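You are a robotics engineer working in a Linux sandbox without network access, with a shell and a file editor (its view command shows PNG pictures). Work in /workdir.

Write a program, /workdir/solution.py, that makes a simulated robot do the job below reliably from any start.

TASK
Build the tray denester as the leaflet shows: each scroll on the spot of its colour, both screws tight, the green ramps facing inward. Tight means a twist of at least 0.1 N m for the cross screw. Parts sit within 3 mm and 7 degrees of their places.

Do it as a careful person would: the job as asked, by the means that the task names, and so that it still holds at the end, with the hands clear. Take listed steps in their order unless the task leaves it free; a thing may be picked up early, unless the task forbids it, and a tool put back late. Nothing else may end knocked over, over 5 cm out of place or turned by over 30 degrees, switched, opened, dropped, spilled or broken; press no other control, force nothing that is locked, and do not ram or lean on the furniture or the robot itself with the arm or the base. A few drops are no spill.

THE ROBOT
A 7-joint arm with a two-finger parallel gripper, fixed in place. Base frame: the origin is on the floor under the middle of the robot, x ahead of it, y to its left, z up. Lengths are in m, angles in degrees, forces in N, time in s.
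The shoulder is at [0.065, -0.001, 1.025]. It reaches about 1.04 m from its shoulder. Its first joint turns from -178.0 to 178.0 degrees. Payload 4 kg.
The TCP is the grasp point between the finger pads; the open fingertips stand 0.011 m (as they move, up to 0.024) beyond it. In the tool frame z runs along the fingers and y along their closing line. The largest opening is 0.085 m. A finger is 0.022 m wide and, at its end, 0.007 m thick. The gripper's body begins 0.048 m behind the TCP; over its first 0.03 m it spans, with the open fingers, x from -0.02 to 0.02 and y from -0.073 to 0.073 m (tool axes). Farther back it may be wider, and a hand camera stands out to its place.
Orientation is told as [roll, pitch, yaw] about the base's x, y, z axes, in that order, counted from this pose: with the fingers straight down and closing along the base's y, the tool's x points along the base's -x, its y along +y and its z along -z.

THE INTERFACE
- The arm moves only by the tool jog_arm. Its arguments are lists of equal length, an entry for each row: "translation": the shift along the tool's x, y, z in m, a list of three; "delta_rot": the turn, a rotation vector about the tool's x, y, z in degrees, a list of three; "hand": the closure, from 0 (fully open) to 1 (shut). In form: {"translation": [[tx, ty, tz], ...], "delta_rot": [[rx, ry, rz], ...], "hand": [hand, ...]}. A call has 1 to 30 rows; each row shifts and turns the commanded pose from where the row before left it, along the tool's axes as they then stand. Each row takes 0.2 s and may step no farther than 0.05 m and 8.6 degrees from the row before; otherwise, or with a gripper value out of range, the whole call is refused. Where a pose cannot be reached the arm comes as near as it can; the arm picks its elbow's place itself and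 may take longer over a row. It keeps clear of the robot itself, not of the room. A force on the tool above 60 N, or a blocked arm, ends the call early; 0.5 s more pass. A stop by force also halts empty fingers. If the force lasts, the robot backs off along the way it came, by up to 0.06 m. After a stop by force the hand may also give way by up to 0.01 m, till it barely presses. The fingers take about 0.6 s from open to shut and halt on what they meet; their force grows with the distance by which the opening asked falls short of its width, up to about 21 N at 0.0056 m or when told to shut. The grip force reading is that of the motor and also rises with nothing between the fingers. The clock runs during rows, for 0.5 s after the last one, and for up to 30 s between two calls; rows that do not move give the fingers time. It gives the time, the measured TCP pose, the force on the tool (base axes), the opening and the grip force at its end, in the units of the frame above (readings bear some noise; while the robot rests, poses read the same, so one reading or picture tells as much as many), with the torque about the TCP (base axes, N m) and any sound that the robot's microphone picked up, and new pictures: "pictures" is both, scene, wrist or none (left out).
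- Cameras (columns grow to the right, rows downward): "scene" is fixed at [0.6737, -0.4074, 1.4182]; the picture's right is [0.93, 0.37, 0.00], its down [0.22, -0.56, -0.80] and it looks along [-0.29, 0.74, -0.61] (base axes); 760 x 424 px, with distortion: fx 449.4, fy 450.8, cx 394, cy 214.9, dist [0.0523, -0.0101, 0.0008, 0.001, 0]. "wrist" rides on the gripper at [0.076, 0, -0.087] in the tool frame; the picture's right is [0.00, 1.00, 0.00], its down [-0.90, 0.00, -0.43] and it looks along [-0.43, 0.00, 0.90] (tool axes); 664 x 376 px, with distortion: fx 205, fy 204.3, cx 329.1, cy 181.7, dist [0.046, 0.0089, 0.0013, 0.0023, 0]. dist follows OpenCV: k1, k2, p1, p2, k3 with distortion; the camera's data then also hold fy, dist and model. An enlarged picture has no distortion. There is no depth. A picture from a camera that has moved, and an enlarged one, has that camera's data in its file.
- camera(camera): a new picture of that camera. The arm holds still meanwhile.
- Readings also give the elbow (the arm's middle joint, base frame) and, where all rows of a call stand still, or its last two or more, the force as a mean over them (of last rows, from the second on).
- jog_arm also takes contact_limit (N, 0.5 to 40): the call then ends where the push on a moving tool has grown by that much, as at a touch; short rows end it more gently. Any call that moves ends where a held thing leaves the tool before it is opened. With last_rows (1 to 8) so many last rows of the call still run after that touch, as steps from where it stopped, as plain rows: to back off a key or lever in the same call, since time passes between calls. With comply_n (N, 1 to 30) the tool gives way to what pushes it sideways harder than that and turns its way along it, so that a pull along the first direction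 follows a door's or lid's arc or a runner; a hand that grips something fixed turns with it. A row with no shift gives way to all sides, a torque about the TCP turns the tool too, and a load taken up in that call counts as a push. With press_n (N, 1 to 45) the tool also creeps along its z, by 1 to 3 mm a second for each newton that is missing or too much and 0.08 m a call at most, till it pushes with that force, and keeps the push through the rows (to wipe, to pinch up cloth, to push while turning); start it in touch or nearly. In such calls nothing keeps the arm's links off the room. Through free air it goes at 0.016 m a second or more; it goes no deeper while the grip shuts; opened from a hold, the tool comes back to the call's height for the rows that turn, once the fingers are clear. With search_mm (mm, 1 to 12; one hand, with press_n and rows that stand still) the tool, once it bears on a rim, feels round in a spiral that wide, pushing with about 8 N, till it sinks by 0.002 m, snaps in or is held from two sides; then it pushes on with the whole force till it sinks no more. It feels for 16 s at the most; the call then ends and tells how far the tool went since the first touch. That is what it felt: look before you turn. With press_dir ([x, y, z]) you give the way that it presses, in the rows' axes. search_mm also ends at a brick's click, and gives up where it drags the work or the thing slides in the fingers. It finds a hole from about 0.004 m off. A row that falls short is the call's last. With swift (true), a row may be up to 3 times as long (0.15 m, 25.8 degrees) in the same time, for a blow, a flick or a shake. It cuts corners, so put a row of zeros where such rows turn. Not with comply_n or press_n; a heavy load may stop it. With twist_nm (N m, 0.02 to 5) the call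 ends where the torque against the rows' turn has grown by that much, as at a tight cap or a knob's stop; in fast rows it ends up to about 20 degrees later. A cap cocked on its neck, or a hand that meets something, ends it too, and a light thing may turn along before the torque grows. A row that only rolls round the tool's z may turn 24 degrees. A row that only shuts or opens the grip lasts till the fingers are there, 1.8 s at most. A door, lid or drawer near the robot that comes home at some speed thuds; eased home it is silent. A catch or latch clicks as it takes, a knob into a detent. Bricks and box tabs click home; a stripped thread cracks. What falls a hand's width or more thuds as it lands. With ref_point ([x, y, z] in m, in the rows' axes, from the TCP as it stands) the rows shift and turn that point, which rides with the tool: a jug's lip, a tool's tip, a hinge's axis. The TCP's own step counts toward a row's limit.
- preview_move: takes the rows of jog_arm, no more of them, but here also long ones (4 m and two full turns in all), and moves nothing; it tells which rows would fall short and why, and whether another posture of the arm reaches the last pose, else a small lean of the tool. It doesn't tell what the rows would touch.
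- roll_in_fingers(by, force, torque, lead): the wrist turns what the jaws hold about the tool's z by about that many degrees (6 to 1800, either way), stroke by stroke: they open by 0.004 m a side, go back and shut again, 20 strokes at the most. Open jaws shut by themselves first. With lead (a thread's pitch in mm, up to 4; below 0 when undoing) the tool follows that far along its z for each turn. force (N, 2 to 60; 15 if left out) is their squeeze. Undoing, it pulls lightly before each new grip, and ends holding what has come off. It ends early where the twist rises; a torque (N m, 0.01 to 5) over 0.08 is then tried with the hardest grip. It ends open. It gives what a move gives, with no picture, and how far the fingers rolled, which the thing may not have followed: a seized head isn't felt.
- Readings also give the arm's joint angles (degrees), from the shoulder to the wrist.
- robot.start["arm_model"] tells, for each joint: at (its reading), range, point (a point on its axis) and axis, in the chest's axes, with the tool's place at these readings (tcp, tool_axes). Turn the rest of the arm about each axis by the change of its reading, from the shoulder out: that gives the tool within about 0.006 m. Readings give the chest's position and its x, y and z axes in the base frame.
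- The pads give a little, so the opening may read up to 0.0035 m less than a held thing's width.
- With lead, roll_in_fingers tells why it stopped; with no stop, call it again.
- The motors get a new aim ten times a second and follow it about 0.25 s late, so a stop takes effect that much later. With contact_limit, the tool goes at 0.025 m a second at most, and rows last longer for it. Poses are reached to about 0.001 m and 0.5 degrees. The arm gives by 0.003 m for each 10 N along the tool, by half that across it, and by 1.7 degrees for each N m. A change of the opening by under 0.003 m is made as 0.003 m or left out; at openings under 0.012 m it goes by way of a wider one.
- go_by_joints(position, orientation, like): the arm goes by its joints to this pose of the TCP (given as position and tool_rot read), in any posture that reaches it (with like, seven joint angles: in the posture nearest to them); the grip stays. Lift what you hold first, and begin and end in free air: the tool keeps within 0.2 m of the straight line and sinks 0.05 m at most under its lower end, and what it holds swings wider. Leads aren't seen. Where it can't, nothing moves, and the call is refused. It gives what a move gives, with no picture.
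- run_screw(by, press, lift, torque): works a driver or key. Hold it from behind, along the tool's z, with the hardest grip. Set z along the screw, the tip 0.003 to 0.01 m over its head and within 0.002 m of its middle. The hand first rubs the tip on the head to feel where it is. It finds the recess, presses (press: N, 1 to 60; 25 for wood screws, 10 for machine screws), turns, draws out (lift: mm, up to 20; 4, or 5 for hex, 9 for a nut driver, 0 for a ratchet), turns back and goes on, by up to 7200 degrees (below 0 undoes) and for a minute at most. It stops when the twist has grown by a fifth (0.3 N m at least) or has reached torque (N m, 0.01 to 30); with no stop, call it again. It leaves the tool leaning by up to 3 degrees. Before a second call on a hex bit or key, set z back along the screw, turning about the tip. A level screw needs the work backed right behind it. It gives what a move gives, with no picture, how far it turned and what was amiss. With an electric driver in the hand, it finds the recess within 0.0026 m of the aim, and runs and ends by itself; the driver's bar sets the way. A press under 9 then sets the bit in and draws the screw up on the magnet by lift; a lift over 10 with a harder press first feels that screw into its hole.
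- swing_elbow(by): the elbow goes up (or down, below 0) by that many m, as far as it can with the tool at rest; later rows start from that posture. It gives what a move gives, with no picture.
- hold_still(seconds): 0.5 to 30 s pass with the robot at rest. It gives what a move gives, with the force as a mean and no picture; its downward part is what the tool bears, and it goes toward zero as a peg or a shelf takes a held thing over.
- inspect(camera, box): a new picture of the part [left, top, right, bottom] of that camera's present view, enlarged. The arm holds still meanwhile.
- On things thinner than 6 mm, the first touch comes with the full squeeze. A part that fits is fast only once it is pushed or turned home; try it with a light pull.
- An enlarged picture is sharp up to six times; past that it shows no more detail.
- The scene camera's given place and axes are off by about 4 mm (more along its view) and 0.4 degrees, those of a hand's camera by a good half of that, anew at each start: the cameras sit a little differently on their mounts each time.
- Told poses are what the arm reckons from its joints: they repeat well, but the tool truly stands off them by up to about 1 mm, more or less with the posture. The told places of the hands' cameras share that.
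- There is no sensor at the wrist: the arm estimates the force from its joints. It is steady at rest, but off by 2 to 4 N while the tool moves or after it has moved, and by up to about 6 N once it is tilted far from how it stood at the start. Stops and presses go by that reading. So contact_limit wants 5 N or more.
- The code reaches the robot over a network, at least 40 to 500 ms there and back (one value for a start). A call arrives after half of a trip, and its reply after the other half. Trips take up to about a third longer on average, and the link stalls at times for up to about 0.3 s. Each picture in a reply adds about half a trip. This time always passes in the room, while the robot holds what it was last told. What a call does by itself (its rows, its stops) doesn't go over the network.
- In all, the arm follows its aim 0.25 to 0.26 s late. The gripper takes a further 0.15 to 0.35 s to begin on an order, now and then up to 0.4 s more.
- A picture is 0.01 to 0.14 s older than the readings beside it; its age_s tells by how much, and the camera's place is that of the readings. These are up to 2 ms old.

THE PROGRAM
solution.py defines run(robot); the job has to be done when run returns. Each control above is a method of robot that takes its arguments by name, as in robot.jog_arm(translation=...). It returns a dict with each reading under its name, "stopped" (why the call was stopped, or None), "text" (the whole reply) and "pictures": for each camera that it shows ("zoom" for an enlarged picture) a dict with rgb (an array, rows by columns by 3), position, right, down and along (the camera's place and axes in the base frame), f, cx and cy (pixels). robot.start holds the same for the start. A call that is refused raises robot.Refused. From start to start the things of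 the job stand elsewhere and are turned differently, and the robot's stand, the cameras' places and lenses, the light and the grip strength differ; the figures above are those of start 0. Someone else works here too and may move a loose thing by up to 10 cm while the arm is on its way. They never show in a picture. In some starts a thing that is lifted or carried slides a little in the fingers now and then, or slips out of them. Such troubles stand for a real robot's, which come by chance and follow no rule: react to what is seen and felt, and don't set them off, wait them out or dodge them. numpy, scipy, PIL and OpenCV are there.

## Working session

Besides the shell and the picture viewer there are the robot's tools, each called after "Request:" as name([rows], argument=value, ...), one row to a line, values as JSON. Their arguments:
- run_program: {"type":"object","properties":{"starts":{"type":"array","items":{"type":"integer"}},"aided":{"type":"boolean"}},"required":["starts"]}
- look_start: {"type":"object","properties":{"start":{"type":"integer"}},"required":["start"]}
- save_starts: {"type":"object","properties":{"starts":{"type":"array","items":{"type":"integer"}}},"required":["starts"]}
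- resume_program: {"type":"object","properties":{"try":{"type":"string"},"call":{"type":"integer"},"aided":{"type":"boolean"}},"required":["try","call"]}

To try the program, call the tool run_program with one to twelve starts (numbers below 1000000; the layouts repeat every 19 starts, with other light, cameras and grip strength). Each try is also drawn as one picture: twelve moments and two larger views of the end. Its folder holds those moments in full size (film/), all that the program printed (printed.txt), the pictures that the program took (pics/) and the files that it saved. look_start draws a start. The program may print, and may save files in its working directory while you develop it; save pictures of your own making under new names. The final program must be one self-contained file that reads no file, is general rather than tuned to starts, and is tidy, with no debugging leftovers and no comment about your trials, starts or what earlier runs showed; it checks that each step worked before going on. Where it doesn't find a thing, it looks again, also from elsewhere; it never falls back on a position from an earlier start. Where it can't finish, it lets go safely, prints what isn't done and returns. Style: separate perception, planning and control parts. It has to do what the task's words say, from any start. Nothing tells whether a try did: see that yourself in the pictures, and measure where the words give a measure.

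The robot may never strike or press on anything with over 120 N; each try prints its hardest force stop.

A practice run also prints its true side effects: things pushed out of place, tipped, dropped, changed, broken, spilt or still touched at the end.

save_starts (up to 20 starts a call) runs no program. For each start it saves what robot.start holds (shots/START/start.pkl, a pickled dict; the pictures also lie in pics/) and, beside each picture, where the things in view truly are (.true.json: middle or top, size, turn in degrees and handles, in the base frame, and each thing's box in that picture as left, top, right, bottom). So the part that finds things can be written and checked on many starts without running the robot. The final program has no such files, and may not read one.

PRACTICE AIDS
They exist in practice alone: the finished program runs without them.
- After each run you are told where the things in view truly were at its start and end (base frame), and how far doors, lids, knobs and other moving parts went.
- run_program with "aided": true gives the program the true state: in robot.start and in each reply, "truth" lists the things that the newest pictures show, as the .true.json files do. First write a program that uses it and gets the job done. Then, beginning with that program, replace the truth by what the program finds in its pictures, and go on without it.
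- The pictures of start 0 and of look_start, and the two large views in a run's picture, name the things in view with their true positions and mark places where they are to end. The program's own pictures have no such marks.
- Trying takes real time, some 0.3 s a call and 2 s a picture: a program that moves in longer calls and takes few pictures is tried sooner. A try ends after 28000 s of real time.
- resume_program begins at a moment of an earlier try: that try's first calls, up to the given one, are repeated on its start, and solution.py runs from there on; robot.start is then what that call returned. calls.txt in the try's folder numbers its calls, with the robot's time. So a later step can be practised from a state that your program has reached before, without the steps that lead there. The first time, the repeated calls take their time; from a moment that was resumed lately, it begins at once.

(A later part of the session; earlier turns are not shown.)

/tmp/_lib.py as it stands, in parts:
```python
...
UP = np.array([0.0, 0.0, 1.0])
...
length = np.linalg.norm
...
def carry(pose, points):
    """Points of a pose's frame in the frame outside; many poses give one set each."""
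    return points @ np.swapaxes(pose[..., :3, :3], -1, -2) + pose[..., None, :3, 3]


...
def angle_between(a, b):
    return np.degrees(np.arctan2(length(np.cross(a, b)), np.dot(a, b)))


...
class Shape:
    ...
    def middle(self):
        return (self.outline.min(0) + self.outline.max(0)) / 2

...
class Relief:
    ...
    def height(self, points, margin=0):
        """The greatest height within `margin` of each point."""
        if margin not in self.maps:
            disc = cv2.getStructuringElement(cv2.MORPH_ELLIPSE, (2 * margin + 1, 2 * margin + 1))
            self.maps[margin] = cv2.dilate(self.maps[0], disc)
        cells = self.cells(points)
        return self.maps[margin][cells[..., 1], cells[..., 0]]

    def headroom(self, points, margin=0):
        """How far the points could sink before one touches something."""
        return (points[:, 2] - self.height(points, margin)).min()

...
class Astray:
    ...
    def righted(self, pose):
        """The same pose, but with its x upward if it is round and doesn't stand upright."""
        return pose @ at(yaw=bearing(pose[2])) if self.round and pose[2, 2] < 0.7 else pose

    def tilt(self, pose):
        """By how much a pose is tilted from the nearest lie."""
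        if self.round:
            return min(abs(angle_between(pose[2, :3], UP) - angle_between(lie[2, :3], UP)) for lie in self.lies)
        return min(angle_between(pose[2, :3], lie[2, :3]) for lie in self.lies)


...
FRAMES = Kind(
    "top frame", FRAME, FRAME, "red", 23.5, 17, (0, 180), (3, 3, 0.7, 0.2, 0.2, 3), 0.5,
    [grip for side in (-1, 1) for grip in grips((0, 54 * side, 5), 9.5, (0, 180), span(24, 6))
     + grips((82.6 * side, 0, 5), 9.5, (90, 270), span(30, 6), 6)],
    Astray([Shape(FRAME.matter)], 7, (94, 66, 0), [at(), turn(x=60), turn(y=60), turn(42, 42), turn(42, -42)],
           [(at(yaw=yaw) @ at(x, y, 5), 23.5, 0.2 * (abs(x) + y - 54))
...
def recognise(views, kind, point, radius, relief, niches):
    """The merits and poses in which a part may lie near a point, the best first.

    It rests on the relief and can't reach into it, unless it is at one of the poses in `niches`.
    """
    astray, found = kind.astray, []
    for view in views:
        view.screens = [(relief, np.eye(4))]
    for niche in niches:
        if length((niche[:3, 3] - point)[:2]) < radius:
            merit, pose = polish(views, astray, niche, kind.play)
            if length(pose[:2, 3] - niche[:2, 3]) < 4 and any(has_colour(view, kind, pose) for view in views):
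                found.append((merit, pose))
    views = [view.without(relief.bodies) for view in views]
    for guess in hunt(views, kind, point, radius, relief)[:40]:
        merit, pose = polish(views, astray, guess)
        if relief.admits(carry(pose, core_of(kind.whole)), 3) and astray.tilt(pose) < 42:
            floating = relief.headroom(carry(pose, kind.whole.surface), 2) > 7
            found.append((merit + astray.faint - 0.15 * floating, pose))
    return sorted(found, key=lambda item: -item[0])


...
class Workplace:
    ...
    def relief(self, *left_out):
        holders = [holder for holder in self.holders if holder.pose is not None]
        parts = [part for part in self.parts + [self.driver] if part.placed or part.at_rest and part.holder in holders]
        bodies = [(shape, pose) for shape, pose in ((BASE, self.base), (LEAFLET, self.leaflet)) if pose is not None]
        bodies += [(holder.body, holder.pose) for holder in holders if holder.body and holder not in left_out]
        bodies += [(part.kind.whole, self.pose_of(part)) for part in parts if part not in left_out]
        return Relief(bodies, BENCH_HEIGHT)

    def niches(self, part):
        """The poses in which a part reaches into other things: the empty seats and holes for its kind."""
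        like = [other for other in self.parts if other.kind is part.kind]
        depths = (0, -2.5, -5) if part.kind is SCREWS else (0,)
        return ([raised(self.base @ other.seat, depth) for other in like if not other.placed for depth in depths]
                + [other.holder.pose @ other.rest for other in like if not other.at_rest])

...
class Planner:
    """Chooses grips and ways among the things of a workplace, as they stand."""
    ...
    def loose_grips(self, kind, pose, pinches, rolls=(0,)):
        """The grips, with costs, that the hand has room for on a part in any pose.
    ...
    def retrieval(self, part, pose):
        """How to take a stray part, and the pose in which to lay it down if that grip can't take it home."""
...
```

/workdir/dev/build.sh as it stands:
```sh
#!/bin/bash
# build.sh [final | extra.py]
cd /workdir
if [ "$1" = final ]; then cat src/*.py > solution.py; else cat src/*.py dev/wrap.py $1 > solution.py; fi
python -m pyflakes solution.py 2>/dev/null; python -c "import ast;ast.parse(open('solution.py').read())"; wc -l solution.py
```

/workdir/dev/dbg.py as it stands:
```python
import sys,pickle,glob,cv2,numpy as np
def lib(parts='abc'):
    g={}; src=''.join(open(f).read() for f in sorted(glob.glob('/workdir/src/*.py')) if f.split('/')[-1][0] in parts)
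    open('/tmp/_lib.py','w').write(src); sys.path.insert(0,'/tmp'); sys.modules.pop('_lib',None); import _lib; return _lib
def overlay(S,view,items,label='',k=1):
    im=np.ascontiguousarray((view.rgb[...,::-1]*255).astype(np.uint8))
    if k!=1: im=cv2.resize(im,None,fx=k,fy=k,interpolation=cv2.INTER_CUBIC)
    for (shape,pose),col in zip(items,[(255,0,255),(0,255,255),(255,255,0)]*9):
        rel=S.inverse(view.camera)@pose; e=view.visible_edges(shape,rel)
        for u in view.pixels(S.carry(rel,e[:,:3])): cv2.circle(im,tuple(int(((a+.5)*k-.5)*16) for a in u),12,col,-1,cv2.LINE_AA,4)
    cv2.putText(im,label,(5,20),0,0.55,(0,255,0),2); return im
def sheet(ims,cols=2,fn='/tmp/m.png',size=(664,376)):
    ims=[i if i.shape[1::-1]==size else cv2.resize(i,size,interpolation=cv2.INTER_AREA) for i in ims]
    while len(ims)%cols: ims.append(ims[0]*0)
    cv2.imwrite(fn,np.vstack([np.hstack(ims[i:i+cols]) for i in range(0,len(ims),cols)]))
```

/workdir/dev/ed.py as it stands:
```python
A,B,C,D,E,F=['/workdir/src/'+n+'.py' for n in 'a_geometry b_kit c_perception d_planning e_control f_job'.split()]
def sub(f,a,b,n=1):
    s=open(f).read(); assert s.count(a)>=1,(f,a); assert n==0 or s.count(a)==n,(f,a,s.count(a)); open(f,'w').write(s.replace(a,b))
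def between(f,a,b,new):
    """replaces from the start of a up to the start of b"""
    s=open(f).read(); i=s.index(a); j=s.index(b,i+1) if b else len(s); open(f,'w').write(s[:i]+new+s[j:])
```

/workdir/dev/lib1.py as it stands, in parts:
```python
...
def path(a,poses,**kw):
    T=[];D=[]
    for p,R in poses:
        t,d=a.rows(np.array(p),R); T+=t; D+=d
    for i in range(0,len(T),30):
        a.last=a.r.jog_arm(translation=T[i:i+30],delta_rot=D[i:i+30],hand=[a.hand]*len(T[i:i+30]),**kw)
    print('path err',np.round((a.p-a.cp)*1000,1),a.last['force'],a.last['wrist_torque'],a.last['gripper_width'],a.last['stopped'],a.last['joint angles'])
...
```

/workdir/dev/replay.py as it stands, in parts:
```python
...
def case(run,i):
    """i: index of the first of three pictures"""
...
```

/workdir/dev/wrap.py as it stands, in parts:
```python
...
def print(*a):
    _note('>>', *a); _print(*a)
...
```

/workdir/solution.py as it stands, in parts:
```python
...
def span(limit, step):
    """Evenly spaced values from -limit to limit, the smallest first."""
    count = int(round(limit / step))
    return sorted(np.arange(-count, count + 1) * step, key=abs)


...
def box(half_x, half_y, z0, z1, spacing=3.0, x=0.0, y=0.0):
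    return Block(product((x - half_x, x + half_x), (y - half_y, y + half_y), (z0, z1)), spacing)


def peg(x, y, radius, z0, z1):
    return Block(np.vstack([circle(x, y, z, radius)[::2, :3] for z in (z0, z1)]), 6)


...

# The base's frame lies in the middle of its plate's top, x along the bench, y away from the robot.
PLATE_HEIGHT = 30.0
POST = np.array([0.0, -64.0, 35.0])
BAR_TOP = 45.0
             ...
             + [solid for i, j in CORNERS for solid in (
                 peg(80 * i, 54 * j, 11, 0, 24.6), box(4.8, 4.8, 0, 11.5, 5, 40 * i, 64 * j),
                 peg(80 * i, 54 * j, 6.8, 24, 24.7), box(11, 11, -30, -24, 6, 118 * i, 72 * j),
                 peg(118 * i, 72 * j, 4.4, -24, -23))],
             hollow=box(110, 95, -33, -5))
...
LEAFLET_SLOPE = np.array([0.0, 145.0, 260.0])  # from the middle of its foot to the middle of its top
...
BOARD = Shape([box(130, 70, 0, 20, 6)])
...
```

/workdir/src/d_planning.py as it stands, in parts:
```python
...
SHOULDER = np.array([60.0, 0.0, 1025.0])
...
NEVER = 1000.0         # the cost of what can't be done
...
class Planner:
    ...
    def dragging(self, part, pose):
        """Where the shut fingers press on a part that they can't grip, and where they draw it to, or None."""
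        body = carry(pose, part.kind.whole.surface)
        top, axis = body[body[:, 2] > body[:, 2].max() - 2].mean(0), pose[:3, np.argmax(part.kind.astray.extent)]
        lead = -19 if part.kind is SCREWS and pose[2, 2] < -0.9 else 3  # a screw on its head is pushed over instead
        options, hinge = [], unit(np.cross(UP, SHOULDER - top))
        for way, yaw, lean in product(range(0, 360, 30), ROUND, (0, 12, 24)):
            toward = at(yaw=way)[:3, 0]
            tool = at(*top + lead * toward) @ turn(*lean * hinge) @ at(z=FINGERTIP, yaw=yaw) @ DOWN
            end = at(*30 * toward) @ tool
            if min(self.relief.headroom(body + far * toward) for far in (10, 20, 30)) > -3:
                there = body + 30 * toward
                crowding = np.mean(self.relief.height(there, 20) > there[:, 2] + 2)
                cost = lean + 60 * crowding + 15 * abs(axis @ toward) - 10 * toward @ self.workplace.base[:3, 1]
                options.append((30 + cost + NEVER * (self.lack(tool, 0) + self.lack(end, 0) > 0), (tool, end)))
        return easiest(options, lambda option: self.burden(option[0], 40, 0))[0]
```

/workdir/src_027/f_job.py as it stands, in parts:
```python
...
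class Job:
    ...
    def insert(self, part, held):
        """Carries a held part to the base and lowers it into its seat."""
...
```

```bash
cd /workdir; python - <<'E'
import sys; sys.path.insert(0,'dev')
from ed import *
sub(C,"""            floating = relief.headroom(carry(pose, kind.whole.surface), 2) > 7
            found.append((merit + astray.faint - 0.15 * floating, pose))
""","""            body = carry(pose, kind.whole.surface)
            floating, on_level = relief.headroom(body, 2) > 7, np.ptp(relief.height(body, 4)) < 2
            oddness = 0.15 * floating + 0.004 * on_level * max(astray.tilt(pose) - 8, 0)
            found.append((merit + astray.faint - oddness, pose))
""")
E
cat > /tmp/lf3.py <<'E'
import sys; sys.path.insert(0,'/workdir/dev')
from replay import *
for i in map(int,sys.argv[2:]):
    views,w,part,r,T=case(sys.argv[1],i)
    f=recognise(views,part.kind,r['point'],r['radius'],w.relief(),w.niches(part))
    print(i,'now',[(round(float(m),2),p[:3,3].round().tolist(),p[:3,2].round(2).tolist()) for m,p in f[:2]],[ (t['centre'],t['yaw'],t['tilt']) for t in T],flush=True)
    pose=part.kind.astray.righted(f[0][1]); pl=Planner(w,part)
    grips=pl.loose_grips(part.kind,pose,part.kind.astray.pinches)
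    print('  grips',len(grips),sorted({(g.width,round(angle_between(g.tool[:3,2],-UP))) for c,g in grips}))
    g,l=pl.retrieval(part,pose); print('  grip',None if g is None else g.width,l is not None)
E
python /tmp/lf3.py 044_start133 25 33 41 49 96 140
```

```text
25 now [(0.6, [520.0, 606.0, 742.0], [-0.63, 0.75, 0.18]), (0.59, [521.0, 606.0, 742.0], [-0.64, 0.75, 0.16])] [([0.514, 0.614, 0.744], 44.0, 79)]
  grips 6 [(19.6, 18), (19.6, 27)]
  grip None False
33 now [(0.62, [499.0, 602.0, 743.0], [0.22, 0.96, 0.2]), (0.62, [500.0, 602.0, 742.0], [0.19, 0.95, 0.23])] [([0.501, 0.611, 0.744], -157.0, 79)]
  grips 4 [(6, 9), (10.4, 9)]
  grip None False
41 now [(0.59, [503.0, 601.0, 742.0], [0.46, 0.87, 0.19]), (0.56, [504.0, 601.0, 742.0], [0.42, 0.91, 0.05])] [([0.507, 0.61, 0.744], -31.0, 79)]
  grips 0 []
  grip None False
49 now [(0.58, [503.0, 602.0, 740.0], [0.46, 0.86, 0.21]), (0.57, [503.0, 601.0, 741.0], [0.45, 0.87, 0.2])] [([0.507, 0.61, 0.744], -31.0, 79)]
  grips 2 [(10.4, 27)]
  grip None False
96 now [(0.57, [491.0, 606.0, 743.0], [0.46, 0.87, 0.18]), (0.56, [491.0, 606.0, 742.0], [0.46, 0.86, 0.21])] [([0.495, 0.615, 0.744], 157.0, 79)]
  grips 8 [(6, 18), (6, 27), (10.4, 27)]
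  grip 6 True
140 now [(0.53, [491.0, 607.0, 741.0], [0.42, 0.87, 0.28]), (0.52, [493.0, 607.0, 747.0], [0.3, 0.89, -0.35])] [([0.495, 0.615, 0.744], 157.0, 79)]
  grips 4 [(10.4, 27)]
  grip None False
```

```bash
cd /workdir; python - <<'E'
import sys; sys.path.insert(0,'dev')
from ed import *
sub(D,"""                options.append((30 + cost + NEVER""","""                cost += 0.7 * max(length((end[:3, 3] - SHOULDER)[:2]) - 660, 0)
                options.append((30 + cost + NEVER""")
E
sed -n '/def dragging/,$p' src/d_planning.py; sed -i 's/> 3200/> 2200/' dev/wrap.py; dev/build.sh "dev/x_trace.py dev/x_res.py"; sed -i 's/> 2200/> 3200/' dev/wrap.py
```

```text
    def dragging(self, part, pose):
        """Where the shut fingers press on a part that they can't grip, and where they draw it to, or None."""
        body = carry(pose, part.kind.whole.surface)
        top, axis = body[body[:, 2] > body[:, 2].max() - 2].mean(0), pose[:3, np.argmax(part.kind.astray.extent)]
        lead = -19 if part.kind is SCREWS and pose[2, 2] < -0.9 else 3  # a screw on its head is pushed over instead
        options, hinge = [], unit(np.cross(UP, SHOULDER - top))
        for way, yaw, lean in product(range(0, 360, 30), ROUND, (0, 12, 24)):
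            toward = at(yaw=way)[:3, 0]
            tool = at(*top + lead * toward) @ turn(*lean * hinge) @ at(z=FINGERTIP, yaw=yaw) @ DOWN
            end = at(*30 * toward) @ tool
            if min(self.relief.headroom(body + far * toward) for far in (10, 20, 30)) > -3:
                there = body + 30 * toward
                crowding = np.mean(self.relief.height(there, 20) > there[:, 2] + 2)
                cost = lean + 60 * crowding + 15 * abs(axis @ toward) - 10 * toward @ self.workplace.base[:3, 1]
                cost += 0.7 * max(length((end[:3, 3] - SHOULDER)[:2]) - 660, 0)
                options.append((30 + cost + NEVER * (self.lack(tool, 0) + self.lack(end, 0) > 0), (tool, end)))
        return easiest(options, lambda option: self.burden(option[0], 40, 0))[0]


2470 solution.py
```

Request:
resume_program(try="042_start133", call=199, aided=true)

```text
start 133: the program ran to its end; ended at 1480 s after 224 calls; force stops 0; side effects: none; picture: runs/045_start133/film.png
truly, at the start (base frame, m): blue scroll middle [0.107, 0.606, 0.784], turned -45.0 degrees; blue scroll middle [0.248, 0.467, 0.784], turned -45.0 degrees; yellow scroll middle [0.154, 0.56, 0.784], turned -45.0 degrees; yellow scroll middle [0.201, 0.513, 0.784], turned -45.0 degrees; guide rod middle [0.156, 0.656, 0.813], turned -45.0 degrees; guide rod middle [0.203, 0.61, 0.813], turned -45.0 degrees; guide rod middle [0.25, 0.563, 0.813], turned -45.0 degrees; guide rod middle [0.297, 0.517, 0.813], turned -45.0 degrees; bearing bar middle [0.547, 0.17, 0.772], turned -51.0 degrees; end guide middle [0.66, 0.141, 0.795], turned -51.0 degrees; bearing bar middle [0.634, 0.063, 0.772], turned -51.0 degrees; end guide middle [0.704, 0.087, 0.795], turned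 -51.0 degrees; top frame middle [0.32, 0.682, 0.757], turned -53.0 degrees; cross screw middle [0.581, 0.238, 0.771], turned -51.0 degrees; cross screw middle [0.616, 0.196, 0.771], turned -51.0 degrees; parts board middle [0.202, 0.561, 0.75], turned -45.0 degrees
truly, at the end (base frame, m): blue scroll middle [0.418, 0.418, 0.794], turned -45.0 degrees; blue scroll middle [0.565, 0.452, 0.794], turned -44.0 degrees; yellow scroll middle [0.474, 0.362, 0.794], turned -45.0 degrees; yellow scroll middle [0.508, 0.508, 0.794], turned -44.0 degrees; guide rod middle [0.156, 0.656, 0.813], turned -45.0 degrees; guide rod middle [0.203, 0.61, 0.813], turned -45.0 degrees; guide rod middle [0.25, 0.563, 0.813], turned -45.0 degrees; guide rod middle [0.297, 0.517, 0.813], turned -45.0 degrees; bearing bar middle [0.536, 0.48, 0.81], turned 135.0 degrees; end guide middle [0.66, 0.141, 0.795], turned -51.0 degrees; bearing bar middle [0.445, 0.39, 0.81], turned 135.0 degrees; end guide middle [0.704, 0.087, 0.795], turned -51.0 degrees; top frame middle [0.32, 0.682, 0.757], turned -53.0 degrees; cross screw middle [0.537, 0.48, 0.812], turned 27.0 degrees; cross screw middle [0.616, 0.195, 0.771], turned -51.0 degrees; leaflet middle [0.642, 0.652, 0.873], turned -43.0 degrees
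real 902 s, robot 1480 s, placed 7, pictures 73
```

```bash
cd /workdir; grep '^>>\|REC\|PLAN' runs/045_start133/log.txt | cut -c1-110 | grep -v r90; cat > /tmp/reg.py <<'E'
import sys; sys.path.insert(0,'/workdir/dev')
from replay import *
import re
todo=[]
for d in sorted(glob.glob('/workdir/runs/03[4-9]_*')+glob.glob('/workdir/runs/04[0-3]_*')):
    try: txt=open(d+'/log.txt').read()
    except FileNotFoundError: continue
    k=0
    for m in re.finditer(r'REC (.*?) pic (\d+) r(\d+) ([\d.]+) .*?off(-?\d+)',txt):
        if int(m[3]) not in (90,135,140) and int(m[5])<12 and k<4: todo.append((d.split('/')[-1],int(m[2]),m[1])); k+=1
for run,i,name in todo[int(sys.argv[1])::2]:
    try: views,w,part,r,T=case(run,i)
    except Exception as x: print(run,i,'skip'); continue
    f=recognise(views,part.kind,r['point'],r['radius'],w.relief(part.holder if part.kind is FRAMES else None),w.niches(part))
    m0,p0=r['found'][0]; m,p=f[0]; mid=part.kind.whole.middle[None]
    print(run,i,name,'%.2f -> %.2f  moved %.1f turned %.0f'%(m0,m,length(carry(p,mid)-carry(p0,mid)),angle_between(p[:3,2],p0[:3,2])),flush=True)
E
(timeout 560 python /tmp/reg.py 0 > /tmp/r0.txt 2>&1 & timeout 560 python /tmp/reg.py 1 > /tmp/r1.txt 2>&1; wait); cat /tmp/r0.txt /tmp/r1.txt | sort
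```

```text
   REC cross screw pic 5 r25 0.32 [447, 387, 818] ax[-0.3, 0.41, -0.86] off257 ; 0.31 [447, 386, 819] ax[-0.22
   REC cross screw pic 8 r25 0.38 [538, 476, 819] ax[-0.2, 0.39, -0.9] off164 ; 0.37 [539, 481, 818] ax[-0.27,
   REC cross screw pic 17 r25 0.62 [523, 622, 744] ax[-0.61, 0.77, 0.18] off1 ; 0.62 [523, 622, 743] ax[-0.6, 
   PLAN cross screw none base-rel [-101, 153, -28, -5, -79, -6]
   REC cross screw pic 25 r25 0.63 [519, 617, 745] ax[-0.7, 0.7, 0.16] off1 ; 0.62 [519, 617, 745] ax[-0.69, 0
   PLAN cross screw none base-rel [-100, 148, -27, 0, -81, 0]
   REC cross screw pic 33 r25 0.62 [516, 613, 744] ax[-0.68, 0.71, 0.16] off0 ; 0.61 [516, 614, 744] ax[-0.67,
   PLAN cross screw none base-rel [-100, 143, -28, -1, -81, -1]
   REC cross screw pic 41 r25 0.60 [509, 609, 743] ax[-0.53, 0.81, 0.26] off1 ; 0.60 [509, 609, 743] ax[-0.53,
   PLAN cross screw none base-rel [-102, 133, -30, -8, -74, -10]
   REC cross screw pic 49 r25 0.60 [498, 607, 743] ax[-0.15, 0.94, 0.29] off1 ; 0.59 [498, 607, 743] ax[-0.14,
   PLAN cross screw lay w10/23 lean8 base-rel [-110, 120, -30, -23, -71, -31]
   REC cross screw pic 60 r25 0.67 [155, 560, 764] ax[-0.96, 0.21, 0.19] off0 ; 0.66 [155, 560, 764] ax[-0.96,
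   PLAN cross screw home w10/23 lean45 base-rel [-318, -145, -8, 22, -77, 27]
034_start68 105 driver 0.82 -> 0.79  moved 0.5 turned 1
034_start68 95 skip
034_start75 26 skip
035_start68 100 skip
035_start68 110 driver 0.79 -> 0.80  moved 0.9 turned 0
035_start68 127 skip
035_start68 92 driver 0.75 -> 0.75  moved 1.2 turned 1
035_start76 120 driver 0.74 -> 0.71  moved 0.0 turned 0
035_start77 116 skip
035_start77 129 driver 0.76 -> 0.81  moved 0.4 turned 0
035_start77 80 skip
035_start77 89 driver 0.80 -> 0.79  moved 0.0 turned 0
035_start78 112 skip
035_start79 135 driver 0.26 -> 0.29  moved 3.2 turned 5
035_start79 150 skip
035_start79 25 blue scroll 0.87 -> 0.87  moved 0.5 turned 1
035_start79 34 skip
035_start80 108 skip
035_start80 122 driver 0.73 -> 0.72  moved 0.9 turned 1
035_start80 98 driver 0.76 -> 0.75  moved 0.8 turned 0
036_start68 98 skip
036_start81 65 bearing bar 0.97 -> 0.97  moved 0.0 turned 0
036_start81 88 skip
036_start81 96 cross screw 0.57 -> 0.58  moved 0.2 turned 1
036_start84 96 skip
036_start85 46 blue scroll 0.91 -> 0.90  moved 0.2 turned 1
036_start85 55 skip
036_start87 82 driver 0.84 -> 0.83  moved 0.2 turned 2
036_start87 91 skip
036_start88 56 bearing bar 0.96 -> 0.96  moved 0.0 turned 0
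036_start88 65 skip
036_start88 74 bearing bar 0.93 -> 0.93  moved 0.0 turned 0
038_start101 38 skip
038_start105 34 yellow scroll 0.87 -> 0.87  moved 0.7 turned 1
038_start106 96 skip
038_start110 84 driver 0.82 -> 0.81  moved 0.8 turned 1
038_start111 32 skip
038_start111 41 yellow scroll 0.88 -> 0.87  moved 0.5 turned 2
040_start113 96 skip
040_start114 83 driver 0.85 -> 0.85  moved 0.3 turned 1
040_start115 94 skip
040_start118 95 driver 0.78 -> 0.78  moved 0.4 turned 0
040_start121 132 skip
040_start121 76 skip
040_start123 25 skip
040_start124 34 skip
041_start116 35 skip
041_start116 53 skip
041_start121 106 skip
041_start127 36 skip
041_start130 145 skip
041_start133 105 skip
042_start121 106 skip
042_start121 133 skip
043_start133 46 skip
```

```bash
cd /workdir; grep -c skip /tmp/r0.txt /tmp/r1.txt; k=$(grep -q skip /tmp/r0.txt && echo 0 || echo 1); timeout 570 python /tmp/reg.py $k 2>&1 | tail -40
```

```text
/tmp/r0.txt:34
/tmp/r1.txt:0
034_start68 95 driver 0.77 -> 0.77  moved 0.5 turned 0
034_start75 26 blue scroll 0.89 -> 0.87  moved 0.9 turned 0
035_start68 100 driver 0.75 -> 0.75  moved 0.2 turned 0
035_start68 127 driver 0.71 -> 0.70  moved 0.8 turned 1
035_start77 80 driver 0.73 -> 0.71  moved 0.9 turned 0
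035_start77 116 driver 0.83 -> 0.83  moved 0.5 turned 0
035_start78 112 driver 0.83 -> 0.83  moved 0.3 turned 0
035_start79 34 blue scroll 0.88 -> 0.88  moved 0.4 turned 2
035_start79 150 driver 0.77 -> 0.76  moved 0.0 turned 0
035_start80 108 driver 0.81 -> 0.80  moved 0.0 turned 0
036_start68 98 driver 0.81 -> 0.80  moved 0.8 turned 1
036_start81 88 cross screw 0.86 -> 0.88  moved 0.3 turned 1
036_start84 96 driver 0.83 -> 0.83  moved 0.0 turned 0
036_start85 55 blue scroll 0.90 -> 0.90  moved 0.5 turned 1
036_start87 91 driver 0.84 -> 0.84  moved 1.5 turned 4
036_start88 65 bearing bar 0.96 -> 0.96  moved 0.0 turned 0
038_start101 38 yellow scroll 0.88 -> 0.86  moved 0.2 turned 2
038_start106 96 driver 0.84 -> 0.84  moved 0.0 turned 0
038_start111 32 yellow scroll 0.88 -> 0.88  moved 0.7 turned 2
040_start113 96 driver 0.78 -> 0.80  moved 0.4 turned 1
040_start115 94 driver 0.78 -> 0.81  moved 1.2 turned 0
040_start121 76 cross screw 0.57 -> 0.59  moved 0.2 turned 2
040_start121 132 cross screw 0.58 -> 0.63  moved 0.2 turned 1
```

```bash
cd /workdir; python - <<'E'
import sys; sys.path.insert(0,'dev')
from ed import *
sub(B,"""                 peg(80 * i, 54 * j, 11, 0, 24.6), box(4.8, 4.8, 0, 11.5, 5, 40 * i, 64 * j),
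                 peg(80 * i, 54 * j, 6.8, 24, 24.7), box(11, 11, -30, -24, 6, 118 * i, 72 * j),
                 peg(118 * i, 72 * j, 4.4, -24, -23))],""","""                 box(4.8, 4.8, 0, 11.5, 5, 40 * i, 64 * j),                                   # a scroll's drive
                 peg(80 * i, 54 * j, 11, 0, 24.6), peg(80 * i, 54 * j, 6.8, 24, 24.7),        # a socket and its bore
                 box(11, 11, -30, -24, 6, 118 * i, 72 * j), peg(118 * i, 72 * j, 4.4, -24, -23))],  # a foot, its rivet""")
sub(B,"[(x, 0, 0) + share * LEAFLET_SLOPE for x in span(220, 20)","[(x, 0, 0) + share * LEAFLET_SLOPE for x in span(220, 20)")
E
diff src_042 src; awk 'length>120{print FILENAME": "FNR}' src/*.py; dev/build.sh final; grep -n -i 'trial[^s]\|debug\|truth\|open(\|pickle\|start [0-9]\|TODO' solution.py; sed -n 1,30p solution.py
```

```text
diff src_042/b_kit.py src/b_kit.py
25,26c25,27
<                  peg(80 * i, 54 * j, 11, 0, 24.6), box(4.8, 4.8, 0, 11.5, 5, 40 * i, 64 * j),
<                  box(11, 11, -30, -24, 6, 118 * i, 72 * j))],
---
>                  box(4.8, 4.8, 0, 11.5, 5, 40 * i, 64 * j),                                   # a scroll's drive
>                  peg(80 * i, 54 * j, 11, 0, 24.6), peg(80 * i, 54 * j, 6.8, 24, 24.7),        # a socket and its bore
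>                  box(11, 11, -30, -24, 6, 118 * i, 72 * j), peg(118 * i, 72 * j, 4.4, -24, -23))],  # a foot, its rivet
33,34c34,35
< LEAFLET = Shape(bulk=[box(222, 9, 0, 32.5 * step, 15, y=18 * step - 17) for step in range(1, 9)])
< LEAFLET_FACE = np.array([(x, -12, 0) + share * LEAFLET_SLOPE for x in span(220, 20) for share in np.linspace(0, 1, 12)])
---
> LEAFLET = Shape(bulk=[box(222, 9, 0, 32.5 * step, 15, y=18 * step - 17) for step in range(2, 9)])
> LEAFLET_FACE = np.array([(x, 0, 0) + share * LEAFLET_SLOPE for x in span(220, 20) for share in np.linspace(0, 1, 12)])
diff src_042/c_perception.py src/c_perception.py
472,473c472,475
<             floating = relief.headroom(carry(pose, kind.whole.surface), 2) > 7
<             found.append((merit + astray.faint - 0.15 * floating, pose))
---
>             body = carry(pose, kind.whole.surface)
>             floating, on_level = relief.headroom(body, 2) > 7, np.ptp(relief.height(body, 4)) < 2
>             oddness = 0.15 * floating + 0.004 * on_level * max(astray.tilt(pose) - 8, 0)
>             found.append((merit + astray.faint - oddness, pose))
diff src_042/d_planning.py src/d_planning.py
496,497c496,497
<         options = []
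<         for way, yaw in product(range(0, 360, 30), ROUND):
---
>         options, hinge = [], unit(np.cross(UP, SHOULDER - top))
>         for way, yaw, lean in product(range(0, 360, 30), ROUND, (0, 12, 24)):
499c499
<             tool = at(*top + lead * toward + FINGERTIP * UP, yaw) @ DOWN
---
>             tool = at(*top + lead * toward) @ turn(*lean * hinge) @ at(z=FINGERTIP, yaw=yaw) @ DOWN
504c504,505
<                 cost = 60 * crowding + 15 * abs(axis @ toward) - 10 * toward @ self.workplace.base[:3, 1]
---
>                 cost = lean + 60 * crowding + 15 * abs(axis @ toward) - 10 * toward @ self.workplace.base[:3, 1]
>                 cost += 0.7 * max(length((end[:3, 3] - SHOULDER)[:2]) - 660, 0)
2371 solution.py
841:        def misfit(trial):
844:                                   in zip(views, relatives(trial), matches)])
870:        for trial in ranked[:300]:
871:            gaps = (length(carry(trial, probe) - carry(start @ own, probe), axis=1).max() for start in starts)
873:                starts.append(trial @ inverse(own))
"""Builds the tray denester from the parts on the two boards, in the leaflet's order.

Lengths are in mm and angles in degrees; a pose is a 4 x 4 matrix. The file has five parts:
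geometry, the kit's shapes, perception, planning and control, and the job that ties them up.
"""
from contextlib import suppress
from copy import copy
from dataclasses import dataclass, field
from functools import cache, cached_property
from itertools import combinations, product

import cv2
import numpy as np
from scipy.ndimage import gaussian_filter1d, grey_closing, map_coordinates, maximum_filter1d
from scipy.optimize import least_squares
from scipy.sparse import coo_matrix
from scipy.sparse.csgraph import dijkstra
from scipy.spatial import ConvexHull, cKDTree
from scipy.spatial.transform import Rotation


class Trouble(Exception):
    """A step didn't work out; it may be tried again."""


class Lost(Exception):
    """The job can't be finished."""


# ======================================================================================
```

```bash
cd /workdir; python - <<'E'
import sys; sys.path.insert(0,'dev')
from ed import *
sub(B,"""                 box(4.8, 4.8, 0, 11.5, 5, 40 * i, 64 * j),                                   # a scroll's drive
                 peg(80 * i, 54 * j, 11, 0, 24.6), peg(80 * i, 54 * j, 6.8, 24, 24.7),        # a socket and its bore
                 box(11, 11, -30, -24, 6, 118 * i, 72 * j), peg(118 * i, 72 * j, 4.4, -24, -23))],  # a foot, its rivet""",
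"""                 box(4.8, 4.8, 0, 11.5, 5, 40 * i, 64 * j),
                 peg(80 * i, 54 * j, 11, 0, 24.6), peg(80 * i, 54 * j, 6.8, 24, 24.7),
                 box(11, 11, -30, -24, 6, 118 * i, 72 * j), peg(118 * i, 72 * j, 4.4, -24, -23))],""")
sub(B,"""x along the bench, y away from the robot.
""","""x along the bench, y away from the robot.
# Each corner has a square drive for a scroll, a bored socket for a rod and a riveted foot.
""")
E
dev/build.sh final; cp solution.py solution_046.py; md5sum solution.py
```

```text
2372 solution.py
2a46c7055468fb02b7faaf761a188e0f  solution.py
```

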